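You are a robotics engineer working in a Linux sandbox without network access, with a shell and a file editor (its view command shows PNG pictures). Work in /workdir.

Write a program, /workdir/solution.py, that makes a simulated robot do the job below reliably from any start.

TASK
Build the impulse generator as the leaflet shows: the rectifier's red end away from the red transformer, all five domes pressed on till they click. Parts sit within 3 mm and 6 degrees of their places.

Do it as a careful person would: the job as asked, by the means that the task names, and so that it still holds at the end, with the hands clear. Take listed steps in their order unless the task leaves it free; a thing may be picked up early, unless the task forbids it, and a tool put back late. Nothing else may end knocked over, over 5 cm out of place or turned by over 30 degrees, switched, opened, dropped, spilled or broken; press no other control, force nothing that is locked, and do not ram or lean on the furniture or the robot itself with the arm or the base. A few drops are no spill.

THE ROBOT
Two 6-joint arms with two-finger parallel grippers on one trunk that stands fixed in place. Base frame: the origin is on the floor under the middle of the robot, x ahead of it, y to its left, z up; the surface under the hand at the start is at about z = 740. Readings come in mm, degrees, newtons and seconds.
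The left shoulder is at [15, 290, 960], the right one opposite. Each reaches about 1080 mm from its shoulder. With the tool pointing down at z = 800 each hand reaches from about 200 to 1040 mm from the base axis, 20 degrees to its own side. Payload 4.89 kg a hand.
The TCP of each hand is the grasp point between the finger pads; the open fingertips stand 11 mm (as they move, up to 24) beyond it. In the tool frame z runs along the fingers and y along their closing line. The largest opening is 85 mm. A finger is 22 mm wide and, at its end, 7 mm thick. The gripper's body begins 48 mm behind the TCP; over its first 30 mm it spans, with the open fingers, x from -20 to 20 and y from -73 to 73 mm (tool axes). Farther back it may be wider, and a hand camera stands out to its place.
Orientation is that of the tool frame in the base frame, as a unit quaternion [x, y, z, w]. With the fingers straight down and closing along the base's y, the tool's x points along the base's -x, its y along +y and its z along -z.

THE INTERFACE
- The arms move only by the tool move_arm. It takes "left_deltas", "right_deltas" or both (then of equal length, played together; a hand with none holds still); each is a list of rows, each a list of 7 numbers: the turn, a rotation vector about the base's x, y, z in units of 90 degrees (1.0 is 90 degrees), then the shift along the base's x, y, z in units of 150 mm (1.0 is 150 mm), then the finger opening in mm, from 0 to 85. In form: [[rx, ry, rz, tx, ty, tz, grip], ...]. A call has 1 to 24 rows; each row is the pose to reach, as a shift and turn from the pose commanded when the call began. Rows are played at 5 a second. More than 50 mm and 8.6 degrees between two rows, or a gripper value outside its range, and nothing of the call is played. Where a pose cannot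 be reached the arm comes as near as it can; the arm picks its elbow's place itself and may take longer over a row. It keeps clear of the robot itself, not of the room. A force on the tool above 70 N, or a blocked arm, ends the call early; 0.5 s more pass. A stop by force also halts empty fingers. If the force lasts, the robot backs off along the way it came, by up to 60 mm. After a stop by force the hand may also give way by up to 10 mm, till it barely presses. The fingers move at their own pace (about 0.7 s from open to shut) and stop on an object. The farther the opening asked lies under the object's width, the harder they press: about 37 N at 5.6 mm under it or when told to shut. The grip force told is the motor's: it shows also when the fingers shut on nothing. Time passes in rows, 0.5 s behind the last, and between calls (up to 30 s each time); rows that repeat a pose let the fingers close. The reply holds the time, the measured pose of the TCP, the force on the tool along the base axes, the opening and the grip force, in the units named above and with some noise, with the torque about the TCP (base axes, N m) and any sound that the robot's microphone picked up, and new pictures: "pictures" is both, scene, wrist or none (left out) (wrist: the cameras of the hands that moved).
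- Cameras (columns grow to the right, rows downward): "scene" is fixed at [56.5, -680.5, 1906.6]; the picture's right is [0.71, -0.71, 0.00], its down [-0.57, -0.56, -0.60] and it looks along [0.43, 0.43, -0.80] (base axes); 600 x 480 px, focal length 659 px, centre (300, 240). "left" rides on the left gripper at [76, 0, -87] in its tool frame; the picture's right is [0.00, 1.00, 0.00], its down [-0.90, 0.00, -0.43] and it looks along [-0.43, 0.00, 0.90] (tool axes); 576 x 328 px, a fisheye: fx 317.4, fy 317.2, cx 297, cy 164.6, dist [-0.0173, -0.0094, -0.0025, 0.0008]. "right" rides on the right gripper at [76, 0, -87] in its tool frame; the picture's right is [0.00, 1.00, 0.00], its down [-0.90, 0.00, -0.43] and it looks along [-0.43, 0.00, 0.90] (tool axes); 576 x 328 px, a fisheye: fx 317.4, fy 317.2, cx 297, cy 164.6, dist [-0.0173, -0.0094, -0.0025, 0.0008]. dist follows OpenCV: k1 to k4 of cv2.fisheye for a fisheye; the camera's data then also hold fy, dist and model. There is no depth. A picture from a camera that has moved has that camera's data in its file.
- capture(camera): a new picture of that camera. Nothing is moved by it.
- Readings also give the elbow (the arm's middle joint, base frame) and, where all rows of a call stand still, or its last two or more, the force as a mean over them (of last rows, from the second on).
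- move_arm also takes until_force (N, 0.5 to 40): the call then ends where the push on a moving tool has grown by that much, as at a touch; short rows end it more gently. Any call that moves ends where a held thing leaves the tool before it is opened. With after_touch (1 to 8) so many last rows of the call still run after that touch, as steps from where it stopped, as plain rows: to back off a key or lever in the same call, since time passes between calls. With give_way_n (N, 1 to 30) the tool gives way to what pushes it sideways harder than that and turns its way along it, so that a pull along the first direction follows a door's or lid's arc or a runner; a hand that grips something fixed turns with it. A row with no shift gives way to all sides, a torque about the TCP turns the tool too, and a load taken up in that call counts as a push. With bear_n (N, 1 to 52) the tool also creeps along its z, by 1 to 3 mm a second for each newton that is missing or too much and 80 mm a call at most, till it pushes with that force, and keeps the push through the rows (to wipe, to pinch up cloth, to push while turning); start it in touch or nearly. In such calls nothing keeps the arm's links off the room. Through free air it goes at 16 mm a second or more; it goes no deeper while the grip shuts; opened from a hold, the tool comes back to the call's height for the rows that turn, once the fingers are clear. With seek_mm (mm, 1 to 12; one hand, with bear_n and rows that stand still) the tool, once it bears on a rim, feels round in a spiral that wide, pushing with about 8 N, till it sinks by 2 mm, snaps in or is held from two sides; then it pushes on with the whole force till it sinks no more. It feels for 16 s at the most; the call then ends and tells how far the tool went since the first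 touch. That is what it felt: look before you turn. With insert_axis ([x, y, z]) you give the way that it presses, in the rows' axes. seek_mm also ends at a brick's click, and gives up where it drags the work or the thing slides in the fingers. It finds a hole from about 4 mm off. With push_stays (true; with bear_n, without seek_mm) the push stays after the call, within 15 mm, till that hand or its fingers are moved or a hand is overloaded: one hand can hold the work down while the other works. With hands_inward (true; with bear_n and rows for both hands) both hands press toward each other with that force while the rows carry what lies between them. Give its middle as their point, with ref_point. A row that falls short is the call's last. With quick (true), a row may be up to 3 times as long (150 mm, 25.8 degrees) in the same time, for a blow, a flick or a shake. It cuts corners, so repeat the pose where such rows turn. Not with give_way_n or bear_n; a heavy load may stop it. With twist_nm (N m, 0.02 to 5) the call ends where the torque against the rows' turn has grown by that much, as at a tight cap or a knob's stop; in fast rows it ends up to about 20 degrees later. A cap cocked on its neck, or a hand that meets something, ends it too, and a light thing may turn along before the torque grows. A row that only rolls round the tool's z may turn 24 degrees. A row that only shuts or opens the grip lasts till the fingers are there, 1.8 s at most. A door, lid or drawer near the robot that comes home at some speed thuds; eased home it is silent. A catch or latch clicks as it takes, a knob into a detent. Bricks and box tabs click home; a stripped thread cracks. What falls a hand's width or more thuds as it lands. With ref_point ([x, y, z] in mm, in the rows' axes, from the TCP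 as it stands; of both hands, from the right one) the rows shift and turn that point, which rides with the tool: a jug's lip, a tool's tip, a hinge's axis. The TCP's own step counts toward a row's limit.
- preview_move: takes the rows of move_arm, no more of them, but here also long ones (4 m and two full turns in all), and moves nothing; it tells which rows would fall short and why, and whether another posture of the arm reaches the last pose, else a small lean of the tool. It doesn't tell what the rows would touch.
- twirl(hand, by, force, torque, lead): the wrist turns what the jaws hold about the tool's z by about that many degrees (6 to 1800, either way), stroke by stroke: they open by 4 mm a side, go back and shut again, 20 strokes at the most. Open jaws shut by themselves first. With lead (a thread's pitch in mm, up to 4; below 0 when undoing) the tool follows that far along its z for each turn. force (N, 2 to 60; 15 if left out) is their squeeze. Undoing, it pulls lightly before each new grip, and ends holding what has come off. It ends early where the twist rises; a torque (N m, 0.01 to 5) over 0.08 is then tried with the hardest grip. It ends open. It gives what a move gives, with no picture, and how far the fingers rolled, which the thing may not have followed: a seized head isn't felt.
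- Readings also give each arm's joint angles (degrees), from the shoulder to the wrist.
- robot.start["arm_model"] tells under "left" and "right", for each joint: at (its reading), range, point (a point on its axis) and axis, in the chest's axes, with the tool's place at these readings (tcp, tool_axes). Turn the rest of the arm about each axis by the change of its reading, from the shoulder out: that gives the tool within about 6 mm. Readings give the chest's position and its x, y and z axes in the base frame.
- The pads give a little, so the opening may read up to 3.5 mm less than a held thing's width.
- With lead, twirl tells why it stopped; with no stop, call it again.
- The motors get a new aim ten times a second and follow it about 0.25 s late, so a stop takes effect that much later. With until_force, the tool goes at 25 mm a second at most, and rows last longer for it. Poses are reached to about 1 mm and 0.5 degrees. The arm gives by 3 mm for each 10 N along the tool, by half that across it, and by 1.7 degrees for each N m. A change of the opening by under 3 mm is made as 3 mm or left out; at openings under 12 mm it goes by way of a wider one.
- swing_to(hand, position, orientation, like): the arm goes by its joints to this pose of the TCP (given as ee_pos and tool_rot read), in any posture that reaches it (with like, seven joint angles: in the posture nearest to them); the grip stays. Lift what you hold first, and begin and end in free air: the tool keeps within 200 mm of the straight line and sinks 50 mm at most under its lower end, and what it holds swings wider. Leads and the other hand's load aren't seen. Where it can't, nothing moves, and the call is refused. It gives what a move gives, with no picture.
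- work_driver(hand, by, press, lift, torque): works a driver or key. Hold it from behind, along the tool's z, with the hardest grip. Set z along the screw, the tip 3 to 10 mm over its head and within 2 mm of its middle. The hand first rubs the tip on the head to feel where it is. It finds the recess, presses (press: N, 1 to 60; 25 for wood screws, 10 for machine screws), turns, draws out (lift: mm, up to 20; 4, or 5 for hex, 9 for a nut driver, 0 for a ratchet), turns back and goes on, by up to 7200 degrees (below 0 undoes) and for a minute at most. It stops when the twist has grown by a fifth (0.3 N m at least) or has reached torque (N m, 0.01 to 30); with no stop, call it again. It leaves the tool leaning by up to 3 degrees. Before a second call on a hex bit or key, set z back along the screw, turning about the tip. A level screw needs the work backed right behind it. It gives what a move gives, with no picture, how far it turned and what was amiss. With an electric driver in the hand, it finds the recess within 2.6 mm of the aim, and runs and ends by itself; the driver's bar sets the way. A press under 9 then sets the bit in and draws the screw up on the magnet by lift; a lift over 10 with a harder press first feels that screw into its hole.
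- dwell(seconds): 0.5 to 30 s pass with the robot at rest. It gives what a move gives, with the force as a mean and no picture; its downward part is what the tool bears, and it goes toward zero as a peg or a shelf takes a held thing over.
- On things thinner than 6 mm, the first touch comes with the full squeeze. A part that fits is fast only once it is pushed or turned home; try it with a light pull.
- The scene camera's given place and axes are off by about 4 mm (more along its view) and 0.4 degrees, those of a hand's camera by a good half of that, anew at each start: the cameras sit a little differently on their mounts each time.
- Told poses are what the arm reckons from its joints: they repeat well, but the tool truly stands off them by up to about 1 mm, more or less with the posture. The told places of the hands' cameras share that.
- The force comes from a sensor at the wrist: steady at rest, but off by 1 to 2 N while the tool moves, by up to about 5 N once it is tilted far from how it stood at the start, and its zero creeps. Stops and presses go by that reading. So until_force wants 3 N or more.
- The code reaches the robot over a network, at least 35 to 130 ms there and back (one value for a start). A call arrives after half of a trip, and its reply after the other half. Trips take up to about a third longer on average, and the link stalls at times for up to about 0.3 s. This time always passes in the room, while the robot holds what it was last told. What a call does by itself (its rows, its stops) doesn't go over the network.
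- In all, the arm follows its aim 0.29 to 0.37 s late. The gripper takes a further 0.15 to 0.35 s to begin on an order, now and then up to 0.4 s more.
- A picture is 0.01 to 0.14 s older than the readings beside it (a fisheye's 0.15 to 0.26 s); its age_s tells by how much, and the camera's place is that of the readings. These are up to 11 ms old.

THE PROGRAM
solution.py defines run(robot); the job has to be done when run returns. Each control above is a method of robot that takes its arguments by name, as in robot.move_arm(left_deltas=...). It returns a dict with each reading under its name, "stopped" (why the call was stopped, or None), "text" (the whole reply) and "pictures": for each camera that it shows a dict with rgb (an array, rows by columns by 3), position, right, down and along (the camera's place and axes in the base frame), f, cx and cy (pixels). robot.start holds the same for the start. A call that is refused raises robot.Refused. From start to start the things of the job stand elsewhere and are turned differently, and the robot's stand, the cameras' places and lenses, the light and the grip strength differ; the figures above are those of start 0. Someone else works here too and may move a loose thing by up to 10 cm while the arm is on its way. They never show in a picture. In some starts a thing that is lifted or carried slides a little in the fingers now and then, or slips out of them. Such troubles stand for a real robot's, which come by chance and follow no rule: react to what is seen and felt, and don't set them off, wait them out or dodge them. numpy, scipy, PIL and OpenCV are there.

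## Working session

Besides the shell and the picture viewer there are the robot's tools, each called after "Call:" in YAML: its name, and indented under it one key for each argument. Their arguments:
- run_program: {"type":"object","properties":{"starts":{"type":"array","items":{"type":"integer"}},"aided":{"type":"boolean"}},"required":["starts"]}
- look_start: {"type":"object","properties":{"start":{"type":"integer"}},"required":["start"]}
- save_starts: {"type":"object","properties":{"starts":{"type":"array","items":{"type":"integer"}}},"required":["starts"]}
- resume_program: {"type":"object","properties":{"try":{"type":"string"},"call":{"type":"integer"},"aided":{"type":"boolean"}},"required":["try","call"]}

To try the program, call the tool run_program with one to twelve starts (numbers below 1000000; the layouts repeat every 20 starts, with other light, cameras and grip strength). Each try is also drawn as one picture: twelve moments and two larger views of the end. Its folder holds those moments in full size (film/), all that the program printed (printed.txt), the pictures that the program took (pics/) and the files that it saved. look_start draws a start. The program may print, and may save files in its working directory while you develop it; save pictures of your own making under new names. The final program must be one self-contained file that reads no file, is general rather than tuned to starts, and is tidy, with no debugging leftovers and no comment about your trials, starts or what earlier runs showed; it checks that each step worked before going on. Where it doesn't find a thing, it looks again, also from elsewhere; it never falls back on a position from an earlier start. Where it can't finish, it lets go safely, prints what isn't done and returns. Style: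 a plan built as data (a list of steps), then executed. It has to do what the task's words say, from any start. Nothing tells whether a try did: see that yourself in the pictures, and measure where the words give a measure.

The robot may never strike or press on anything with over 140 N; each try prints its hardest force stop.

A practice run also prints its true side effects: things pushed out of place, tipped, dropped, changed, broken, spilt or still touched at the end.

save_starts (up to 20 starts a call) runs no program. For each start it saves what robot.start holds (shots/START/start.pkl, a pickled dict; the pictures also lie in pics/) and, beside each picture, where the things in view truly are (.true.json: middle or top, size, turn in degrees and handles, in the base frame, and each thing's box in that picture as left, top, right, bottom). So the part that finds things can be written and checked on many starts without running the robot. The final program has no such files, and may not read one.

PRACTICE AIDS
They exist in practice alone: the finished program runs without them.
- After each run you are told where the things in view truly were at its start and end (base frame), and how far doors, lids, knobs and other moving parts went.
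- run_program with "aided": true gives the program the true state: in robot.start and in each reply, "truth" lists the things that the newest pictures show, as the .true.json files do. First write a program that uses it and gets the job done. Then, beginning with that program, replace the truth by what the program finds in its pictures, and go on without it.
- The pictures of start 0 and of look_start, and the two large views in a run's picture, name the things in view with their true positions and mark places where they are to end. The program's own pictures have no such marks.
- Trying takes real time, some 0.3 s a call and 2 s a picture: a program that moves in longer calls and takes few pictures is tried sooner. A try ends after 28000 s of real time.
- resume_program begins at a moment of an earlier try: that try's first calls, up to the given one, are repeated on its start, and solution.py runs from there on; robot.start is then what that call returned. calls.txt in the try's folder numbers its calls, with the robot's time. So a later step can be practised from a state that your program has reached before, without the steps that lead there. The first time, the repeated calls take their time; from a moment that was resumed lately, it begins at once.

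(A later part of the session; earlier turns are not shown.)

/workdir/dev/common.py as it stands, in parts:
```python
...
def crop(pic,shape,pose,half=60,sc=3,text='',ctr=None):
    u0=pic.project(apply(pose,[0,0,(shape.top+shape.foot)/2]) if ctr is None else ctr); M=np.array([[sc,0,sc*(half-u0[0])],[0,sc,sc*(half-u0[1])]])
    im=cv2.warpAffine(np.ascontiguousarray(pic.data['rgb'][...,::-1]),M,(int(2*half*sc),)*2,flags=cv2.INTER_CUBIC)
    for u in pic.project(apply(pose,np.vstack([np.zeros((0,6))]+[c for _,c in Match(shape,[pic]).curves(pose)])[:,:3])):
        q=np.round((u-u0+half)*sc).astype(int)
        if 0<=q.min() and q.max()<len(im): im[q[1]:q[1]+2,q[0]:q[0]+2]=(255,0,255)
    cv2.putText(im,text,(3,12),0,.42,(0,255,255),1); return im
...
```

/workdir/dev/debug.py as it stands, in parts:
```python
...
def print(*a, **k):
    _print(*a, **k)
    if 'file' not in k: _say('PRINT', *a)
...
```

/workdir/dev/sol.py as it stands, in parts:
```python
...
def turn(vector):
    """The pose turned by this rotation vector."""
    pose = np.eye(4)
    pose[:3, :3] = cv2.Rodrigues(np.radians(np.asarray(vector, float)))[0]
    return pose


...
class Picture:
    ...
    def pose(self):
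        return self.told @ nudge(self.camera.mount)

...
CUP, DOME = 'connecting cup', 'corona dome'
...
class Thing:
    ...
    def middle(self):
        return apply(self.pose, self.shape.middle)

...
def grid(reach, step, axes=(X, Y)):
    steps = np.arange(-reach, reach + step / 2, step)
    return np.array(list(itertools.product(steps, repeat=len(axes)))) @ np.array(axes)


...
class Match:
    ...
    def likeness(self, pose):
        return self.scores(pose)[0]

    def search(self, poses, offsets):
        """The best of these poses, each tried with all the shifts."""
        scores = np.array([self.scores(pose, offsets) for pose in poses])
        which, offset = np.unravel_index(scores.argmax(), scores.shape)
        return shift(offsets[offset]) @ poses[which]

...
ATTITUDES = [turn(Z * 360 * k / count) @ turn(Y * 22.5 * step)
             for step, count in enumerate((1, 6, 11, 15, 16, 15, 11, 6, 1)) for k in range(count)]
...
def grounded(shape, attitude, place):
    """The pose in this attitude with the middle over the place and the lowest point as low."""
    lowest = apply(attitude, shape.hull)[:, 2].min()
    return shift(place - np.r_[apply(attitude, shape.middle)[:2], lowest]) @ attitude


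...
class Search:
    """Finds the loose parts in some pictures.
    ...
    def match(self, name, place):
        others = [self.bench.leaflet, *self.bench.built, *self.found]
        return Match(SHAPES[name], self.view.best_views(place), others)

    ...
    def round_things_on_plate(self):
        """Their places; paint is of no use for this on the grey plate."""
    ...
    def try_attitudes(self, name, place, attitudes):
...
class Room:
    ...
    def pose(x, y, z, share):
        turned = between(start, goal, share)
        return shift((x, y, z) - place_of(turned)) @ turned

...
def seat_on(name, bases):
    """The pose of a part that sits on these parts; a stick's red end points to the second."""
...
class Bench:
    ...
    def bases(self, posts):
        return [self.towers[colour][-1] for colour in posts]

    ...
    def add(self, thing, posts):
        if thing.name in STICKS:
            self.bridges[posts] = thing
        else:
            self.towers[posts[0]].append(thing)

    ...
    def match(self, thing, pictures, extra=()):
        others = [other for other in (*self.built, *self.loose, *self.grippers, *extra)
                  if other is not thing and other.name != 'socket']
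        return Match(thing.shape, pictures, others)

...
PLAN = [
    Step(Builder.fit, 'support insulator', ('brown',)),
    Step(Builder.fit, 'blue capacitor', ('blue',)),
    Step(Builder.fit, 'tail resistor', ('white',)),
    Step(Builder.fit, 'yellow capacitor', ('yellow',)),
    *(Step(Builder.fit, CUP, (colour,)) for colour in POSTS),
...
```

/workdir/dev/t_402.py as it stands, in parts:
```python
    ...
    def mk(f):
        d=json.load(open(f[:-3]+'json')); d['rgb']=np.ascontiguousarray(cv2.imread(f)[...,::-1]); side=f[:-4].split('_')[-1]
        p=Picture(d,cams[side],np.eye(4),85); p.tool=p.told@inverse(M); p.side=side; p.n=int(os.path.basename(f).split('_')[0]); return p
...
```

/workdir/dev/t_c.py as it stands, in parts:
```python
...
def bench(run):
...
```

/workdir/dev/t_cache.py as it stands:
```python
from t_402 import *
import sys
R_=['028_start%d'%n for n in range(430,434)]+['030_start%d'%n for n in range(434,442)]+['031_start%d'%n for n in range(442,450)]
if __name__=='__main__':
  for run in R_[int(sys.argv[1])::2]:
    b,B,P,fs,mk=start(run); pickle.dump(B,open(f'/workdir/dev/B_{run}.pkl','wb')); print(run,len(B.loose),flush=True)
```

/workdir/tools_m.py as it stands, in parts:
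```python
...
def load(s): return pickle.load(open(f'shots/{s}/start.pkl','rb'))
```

Call:
run_program:
  starts: [474,475,476,477]

```text
start 474: the program ran to its end; ended at 1836 s after 717 calls; force stops 0; side effects: none; picture: runs/037_start474/film.png
truly, at the start (base frame, mm): support insulator middle [824.0, 133.0, 787.0], turned -92.0 degrees; blue capacitor middle [825.0, 474.0, 787.0], turned 13.0 degrees; tail resistor middle [892.0, 354.0, 787.0], turned -107.0 degrees; yellow capacitor middle [770.0, 279.0, 787.0], turned 14.0 degrees; connecting cup middle [551.0, 26.0, 757.0], turned -114.0 degrees; connecting cup middle [550.0, 259.0, 757.0], turned 34.0 degrees; connecting cup middle [807.0, 374.0, 757.0], turned -141.0 degrees; connecting cup middle [683.0, 264.0, 757.0], turned 170.0 degrees; connecting cup middle [554.0, 117.0, 757.0], turned -140.0 degrees; rectifier stick middle [532.0, -334.0, 749.0], turned -55.0 degrees; green resistor middle [674.0, -33.0, 763.0], turned -87.0 degrees; spark gap tube middle [703.0, 49.0, 763.0], turned 110.0 degrees; orange resistor middle [561.0, -167.0, 749.0], turned 1.0 degrees; corona dome middle [716.0, -295.0, 752.0], turned 150.0 degrees; corona dome middle [933.0, -314.0, 752.0], turned -73.0 degrees; corona dome middle [616.0, -335.0, 752.0], turned -112.0 degrees
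truly, at the end (base frame, mm): support insulator middle [745.0, 60.0, 807.0], turned -90.0 degrees; blue capacitor middle [745.0, -45.0, 807.0], turned 0.0 degrees; tail resistor middle [640.0, -45.0, 807.0], turned -90.0 degrees; yellow capacitor middle [640.0, 60.0, 807.0], turned 1.0 degrees; connecting cup middle [745.0, 165.0, 862.0], turned -89.0 degrees; connecting cup middle [640.0, 60.0, 862.0], turned 91.0 degrees; connecting cup middle [745.0, 60.0, 862.0], turned 180.0 degrees; connecting cup middle [640.0, -45.0, 862.0], turned 179.0 degrees; connecting cup middle [745.0, -45.0, 862.0], turned -180.0 degrees; rectifier stick middle [746.0, 113.0, 864.0], turned -90.0 degrees; green resistor middle [745.0, 7.0, 864.0], turned -90.0 degrees; spark gap tube middle [693.0, -45.0, 864.0], turned 180.0 degrees; orange resistor middle [641.0, 8.0, 864.0], turned 90.0 degrees; corona dome middle [640.0, -45.0, 883.0], turned -160.0 degrees; corona dome middle [640.0, 60.0, 883.0], turned -43.0 degrees; corona dome middle [745.0, -45.0, 883.0], turned -82.0 degrees
fit the connecting cup at brown: the left arm was stopped: stopped in row 22 (left hand): the held thing left the tool; the commanded pose is now the measured one
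fit the connecting cup at yellow: the left arm was stopped: stopped in row 7 (left hand): the held thing left the tool; the commanded pose is now the measured one
fit the orange resistor at white and yellow: the right arm was stopped: stopped in row 5 (right hand): the held thing left the tool; the commanded pose is now the measured one
The impulse generator is built.

start 475: the program ran to its end; ended at 1708 s after 601 calls; force stops 0; side effects: none; picture: runs/037_start475/film.png
truly, at the start (base frame, mm): support insulator middle [888.0, 219.0, 787.0], turned 77.0 degrees; blue capacitor middle [870.0, 326.0, 787.0], turned 123.0 degrees; tail resistor middle [794.0, 143.0, 787.0], turned -30.0 degrees; yellow capacitor middle [573.0, 140.0, 787.0], turned 87.0 degrees; connecting cup middle [604.0, 205.0, 757.0], turned 171.0 degrees; connecting cup middle [526.0, -42.0, 757.0], turned 91.0 degrees; connecting cup middle [537.0, -107.0, 757.0], turned 154.0 degrees; connecting cup middle [694.0, 124.0, 757.0], turned -91.0 degrees; connecting cup middle [541.0, 328.0, 757.0], turned -89.0 degrees; rectifier stick middle [572.0, -211.0, 753.0], turned -33.0 degrees; green resistor middle [683.0, -100.0, 763.0], turned 70.0 degrees; spark gap tube middle [601.0, -281.0, 749.0], turned 61.0 degrees; orange resistor middle [878.0, -402.0, 749.0], turned 100.0 degrees; corona dome middle [530.0, -400.0, 752.0], turned -85.0 degrees; corona dome middle [756.0, -458.0, 752.0], turned -3.0 degrees; corona dome middle [523.0, -473.0, 752.0], turned 75.0 degrees
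truly, at the end (base frame, mm): support insulator middle [745.0, -90.0, 807.0], turned 89.0 degrees; blue capacitor middle [745.0, -195.0, 807.0], turned 90.0 degrees; tail resistor middle [640.0, -195.0, 807.0], turned -91.0 degrees; yellow capacitor middle [640.0, -90.0, 807.0], turned 90.0 degrees; connecting cup middle [692.0, 41.0, 775.0], turned -104.0 degrees; connecting cup middle [745.0, 15.0, 862.0], turned 92.0 degrees; connecting cup middle [745.0, -90.0, 862.0], turned 178.0 degrees; connecting cup middle [745.0, -195.0, 862.0], turned -90.0 degrees; connecting cup middle [640.0, -195.0, 862.0], turned -90.0 degrees; rectifier stick middle [572.0, -211.0, 753.0], turned -33.0 degrees; green resistor middle [688.0, 255.0, 749.0], turned 0.0 degrees; spark gap tube middle [601.0, -281.0, 749.0], turned 61.0 degrees; orange resistor middle [878.0, -402.0, 749.0], turned 100.0 degrees; corona dome middle [530.0, -400.0, 752.0], turned -85.0 degrees; corona dome middle [756.0, -458.0, 752.0], turned -3.0 degrees; corona dome middle [523.0, -473.0, 752.0], turned 75.0 degrees
fit the connecting cup at white: the right arm was stopped: stopped in row 20 (right hand): the held thing left the tool; the commanded pose is now the measured one
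fit the connecting cup at yellow: no connecting cup is to be seen
fit the connecting cup at yellow: no connecting cup is to be seen
fit the connecting cup at yellow: no connecting cup is to be seen
fit the connecting cup at yellow: no connecting cup is to be seen
fit the connecting cup at yellow: no connecting cup is to be seen
Stopping: trying again does not help. Not done:
  fit the connecting cup at yellow
  fit the rectifier stick at red and brown
  fit the green resistor at brown and blue
  fit the spark gap tube at blue and white
  fit the orange resistor at white and yellow
  fit the corona dome at red
  press the corona dome at red
  fit the corona dome at brown
  press the corona dome at brown
  fit the corona dome at blue
  press the corona dome at blue
  fit the corona dome at white
  press the corona dome at white
  fit the corona dome at yellow
  press the corona dome at yellow

start 476: the program ran to its end; ended at 1207 s after 505 calls; force stops 0; side effects: none; picture: runs/037_start476/film.png
truly, at the start (base frame, mm): support insulator middle [587.0, 403.0, 787.0], turned -161.0 degrees; blue capacitor middle [479.0, 309.0, 787.0], turned 133.0 degrees; tail resistor middle [679.0, 292.0, 787.0], turned 153.0 degrees; yellow capacitor middle [643.0, 215.0, 787.0], turned -120.0 degrees; connecting cup middle [464.0, 233.0, 757.0], turned -1.0 degrees; connecting cup middle [674.0, 409.0, 757.0], turned 66.0 degrees; connecting cup middle [732.0, 18.0, 757.0], turned -37.0 degrees; connecting cup middle [440.0, 431.0, 757.0], turned 130.0 degrees; connecting cup middle [456.0, 155.0, 757.0], turned -168.0 degrees; rectifier stick middle [428.0, -251.0, 749.0], turned 71.0 degrees; green resistor middle [431.0, 0.0, 749.0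], turned -163.0 degrees; spark gap tube middle [629.0, -135.0, 763.0], turned -25.0 degrees; orange resistor middle [424.0, -74.0, 749.0], turned 146.0 degrees; corona dome middle [752.0, -350.0, 752.0], turned 24.0 degrees; corona dome middle [668.0, -351.0, 752.0], turned 128.0 degrees; corona dome middle [547.0, -379.0, 752.0], turned -121.0 degrees
truly, at the end (base frame, mm): support insulator middle [645.0, 10.0, 807.0], turned 179.0 degrees; blue capacitor middle [645.0, -95.0, 807.0], turned 91.0 degrees; tail resistor middle [540.0, -95.0, 807.0], turned 88.0 degrees; yellow capacitor middle [540.0, 10.0, 807.0], turned 180.0 degrees; connecting cup middle [645.0, -95.0, 862.0], turned 2.0 degrees; connecting cup middle [540.0, -95.0, 862.0], turned 0.0 degrees; connecting cup middle [540.0, 10.0, 862.0], turned 0.0 degrees; connecting cup middle [645.0, 115.0, 862.0], turned 89.0 degrees; connecting cup middle [645.0, 10.0, 862.0], turned 179.0 degrees; rectifier stick middle [646.0, 63.0, 864.0], turned -90.0 degrees; green resistor middle [645.0, -42.0, 864.0], turned -90.0 degrees; spark gap tube middle [592.0, -95.0, 864.0], turned 0.0 degrees; orange resistor middle [540.0, -43.0, 864.0], turned 90.0 degrees; corona dome middle [540.0, -95.0, 883.0], turned 54.0 degrees; corona dome middle [645.0, -95.0, 883.0], turned 178.0 degrees; corona dome middle [645.0, 115.0, 883.0], turned -81.0 degrees
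fit the orange resistor at white and yellow: the fingers missed the orange resistor
The impulse generator is built.

start 477: the program ran to its end; ended at 1315 s after 532 calls; force stops 0; side effects: none; picture: runs/037_start477/film.png
truly, at the start (base frame, mm): support insulator middle [538.0, 75.0, 787.0], turned -65.0 degrees; blue capacitor middle [928.0, 373.0, 787.0], turned 3.0 degrees; tail resistor middle [520.0, 363.0, 787.0], turned -151.0 degrees; yellow capacitor middle [620.0, 194.0, 787.0], turned 8.0 degrees; connecting cup middle [833.0, 268.0, 757.0], turned -116.0 degrees; connecting cup middle [535.0, 187.0, 757.0], turned 61.0 degrees; connecting cup middle [642.0, 296.0, 757.0], turned -149.0 degrees; connecting cup middle [733.0, 292.0, 757.0], turned -22.0 degrees; connecting cup middle [690.0, 372.0, 757.0], turned -18.0 degrees; rectifier stick middle [585.0, -79.0, 758.0], turned -26.0 degrees; green resistor middle [509.0, -190.0, 749.0], turned 107.0 degrees; spark gap tube middle [763.0, -77.0, 763.0], turned -178.0 degrees; orange resistor middle [894.0, -288.0, 749.0], turned -163.0 degrees; corona dome middle [808.0, -396.0, 752.0], turned -35.0 degrees; corona dome middle [543.0, -354.0, 752.0], turned -81.0 degrees; corona dome middle [622.0, -424.0, 752.0], turned 76.0 degrees
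truly, at the end (base frame, mm): support insulator middle [745.0, -40.0, 807.0], turned -89.0 degrees; blue capacitor middle [745.0, -145.0, 807.0], turned -2.0 degrees; tail resistor middle [640.0, -145.0, 807.0], turned -180.0 degrees; yellow capacitor middle [640.0, -40.0, 807.0], turned -1.0 degrees; connecting cup middle [640.0, -40.0, 862.0], turned 178.0 degrees; connecting cup middle [745.0, -40.0, 862.0], turned 1.0 degrees; connecting cup middle [745.0, 65.0, 862.0], turned 179.0 degrees; connecting cup middle [640.0, -145.0, 862.0], turned 0.0 degrees; connecting cup middle [745.0, -145.0, 862.0], turned -90.0 degrees; rectifier stick middle [745.0, 13.0, 864.0], turned -90.0 degrees; green resistor middle [746.0, -93.0, 864.0], turned 89.0 degrees; spark gap tube middle [692.0, -146.0, 864.0], turned 180.0 degrees; orange resistor middle [641.0, -93.0, 864.0], turned -89.0 degrees; corona dome middle [640.0, -40.0, 883.0], turned -14.0 degrees; corona dome middle [745.0, 65.0, 883.0], turned -12.0 degrees; corona dome middle [745.0, -145.0, 883.0], turned 97.0 degrees
fit the support insulator at brown: the fingers missed the spark gap tube
fit the connecting cup at white: the left arm was stopped: stopped in row 16 (left hand): the held thing left the tool; the commanded pose is now the measured one
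The impulse generator is built.
```

```bash
cd /workdir/dev; cat > t_475.py <<'E'
from t_c import *
run='037_start475'
B,P=bench(run); fs,mk,cams=load(run)
for k in cams: c=[p.camera for p in P if p.side==k][0]; cams[k].mount,cams[k].gains=c.mount,c.gains
for st in PLAN[:8]: B.add(Thing(st.part,seat_on(st.part,B.bases(st.posts))),st.posts)
hi=[f for f in fs[18:] if json.load(open(f[:-3]+'json'))['position'][2]>1105]
if __name__=='__main__':
  print(len(hi)); rows=[]
  for k in (0,2):
    ps=[mk(f) for f in hi[12*k:12*k+12]]; S=Search(ps,B); print([p.round().tolist() for p in S.round_things_on_plate()])
    S.try_attitudes(CUP,np.array([692,41,775.]),ATTITUDES); m,t=max(S.trials,key=lambda x:x[0]); print('true',round(m,2),t.middle.round(),t.pose[:3,2].round(2))
    mt=S.match(DOME,t.middle); q=mt.search([grounded(mt.shape,turn(Y*a),np.array([692,41,754.])) for a in (0,180)],grid(10,2)); print('as dome',mt.likeness(q))
    row=[crop(p,t.shape,t.pose,40,2,f'{p.n}') for p in mt.pictures]; rows.append(np.hstack(row+[row[0]*0]*(6-len(row))))
  cv2.imwrite('/workdir/pics/m.png',np.vstack(rows))
E
python t_475.py
```

```text
120
[[770.0, -41.0, 766.0], [618.0, -141.0, 766.0], [648.0, 21.0, 766.0]]
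true 1.12 [692.  40. 775.] [ 0.97 -0.24  0.02]
as dome 0.5170842331220739
[[768.0, -43.0, 766.0], [644.0, -21.0, 766.0], [646.0, 23.0, 766.0]]
true 0.92 [692.  40. 775.] [ 0.97 -0.25  0.03]
as dome 0.47751529958073796
```

View /workdir/pics/m.png

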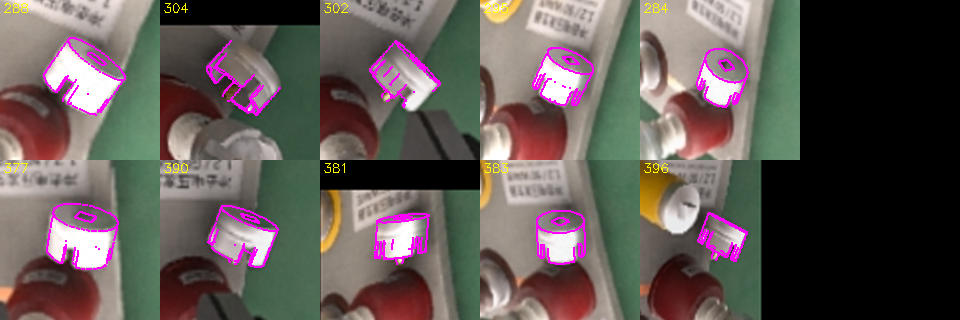

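View /workdir/runs/037_start477/film.png

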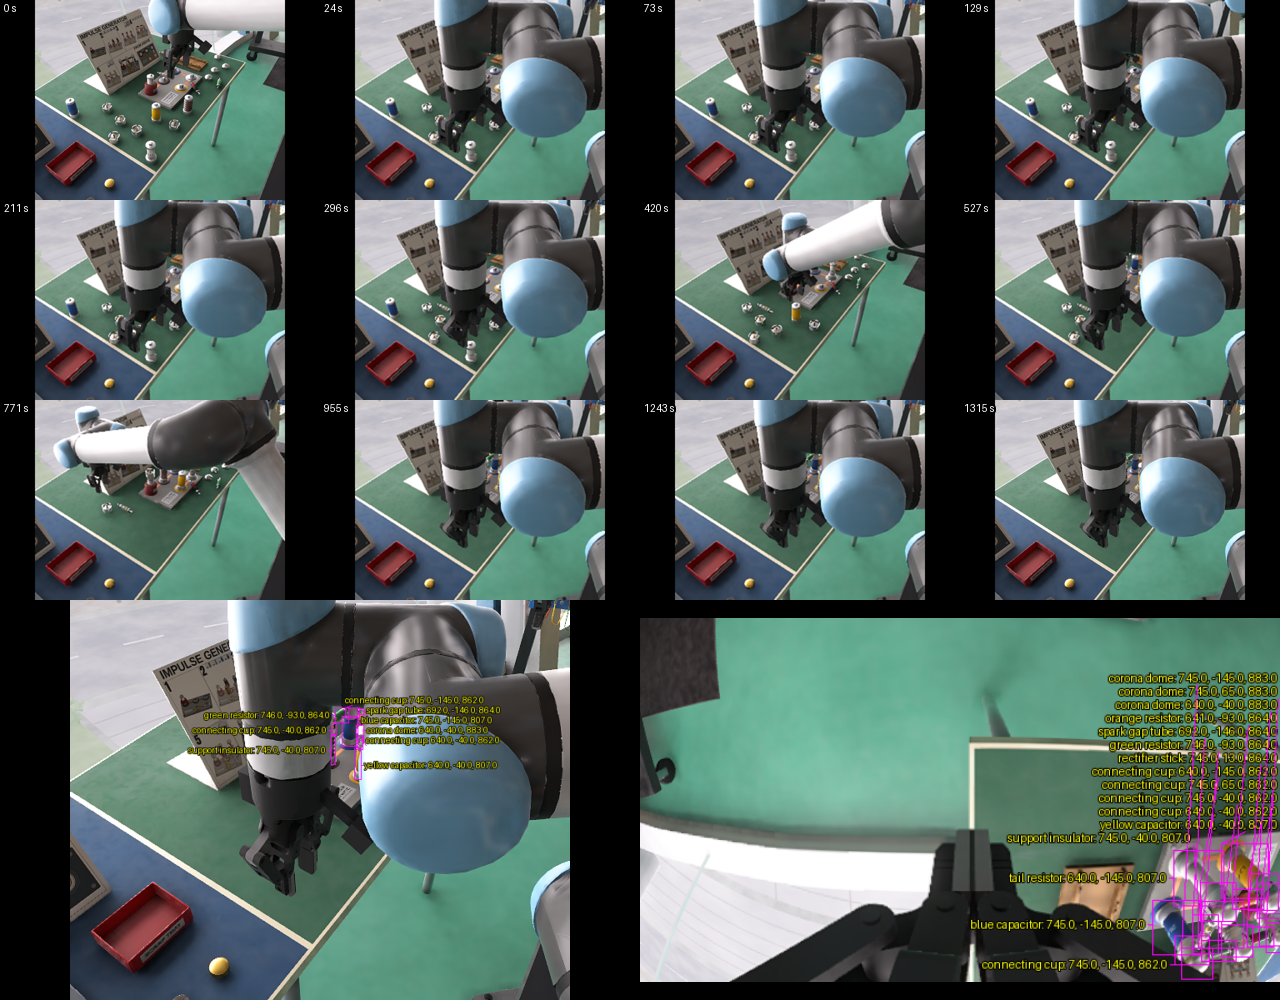

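```bash
cd /workdir && cmp solution.py dev/final_j.py && echo same && python3 -m py_compile solution.py && wc -l solution.py && grep -nE "open\(|imwrite|\.save\(|np\.load|pickle|truth|import os|time\.sleep" solution.py | head -20; grep -nE "^(import|from) " solution.py; grep -niE "start [0-9]+|trial|earlier run|debug" solution.py | head
```

```text
same
2317 solution.py
5:import itertools
6:import math
7:from collections import Counter
8:from contextlib import suppress
9:from dataclasses import dataclass
10:from functools import cached_property
12:import cv2
13:import numpy as np
14:from scipy.ndimage import binary_dilation, binary_erosion, grey_dilation
15:from scipy.spatial import cKDTree
16:from scipy.spatial.transform import Rotation
723:        def posed(trial):
724:            for camera, mount in zip(cameras, trial[6:].reshape(-1, 6)):
726:            return frame @ nudge(trial) @ rest
728:        def misses(trial, pairs):
729:            now = posed(trial)
998:                   key=lambda trial: match.edge_scores(trial, grid(0.5, 0.5)).max())
1069:    A trial is a part in a pose with its merit, which is 1 where the pictures leave no doubt.
1073:        self.bench, self.found, self.trials = bench, [], []
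1132:            self.trials.append((self.merit(thing, match), thing))
1191:        return max(self.trials, key=lambda trial: trial[0], default=(0, thing))[1].pose
```

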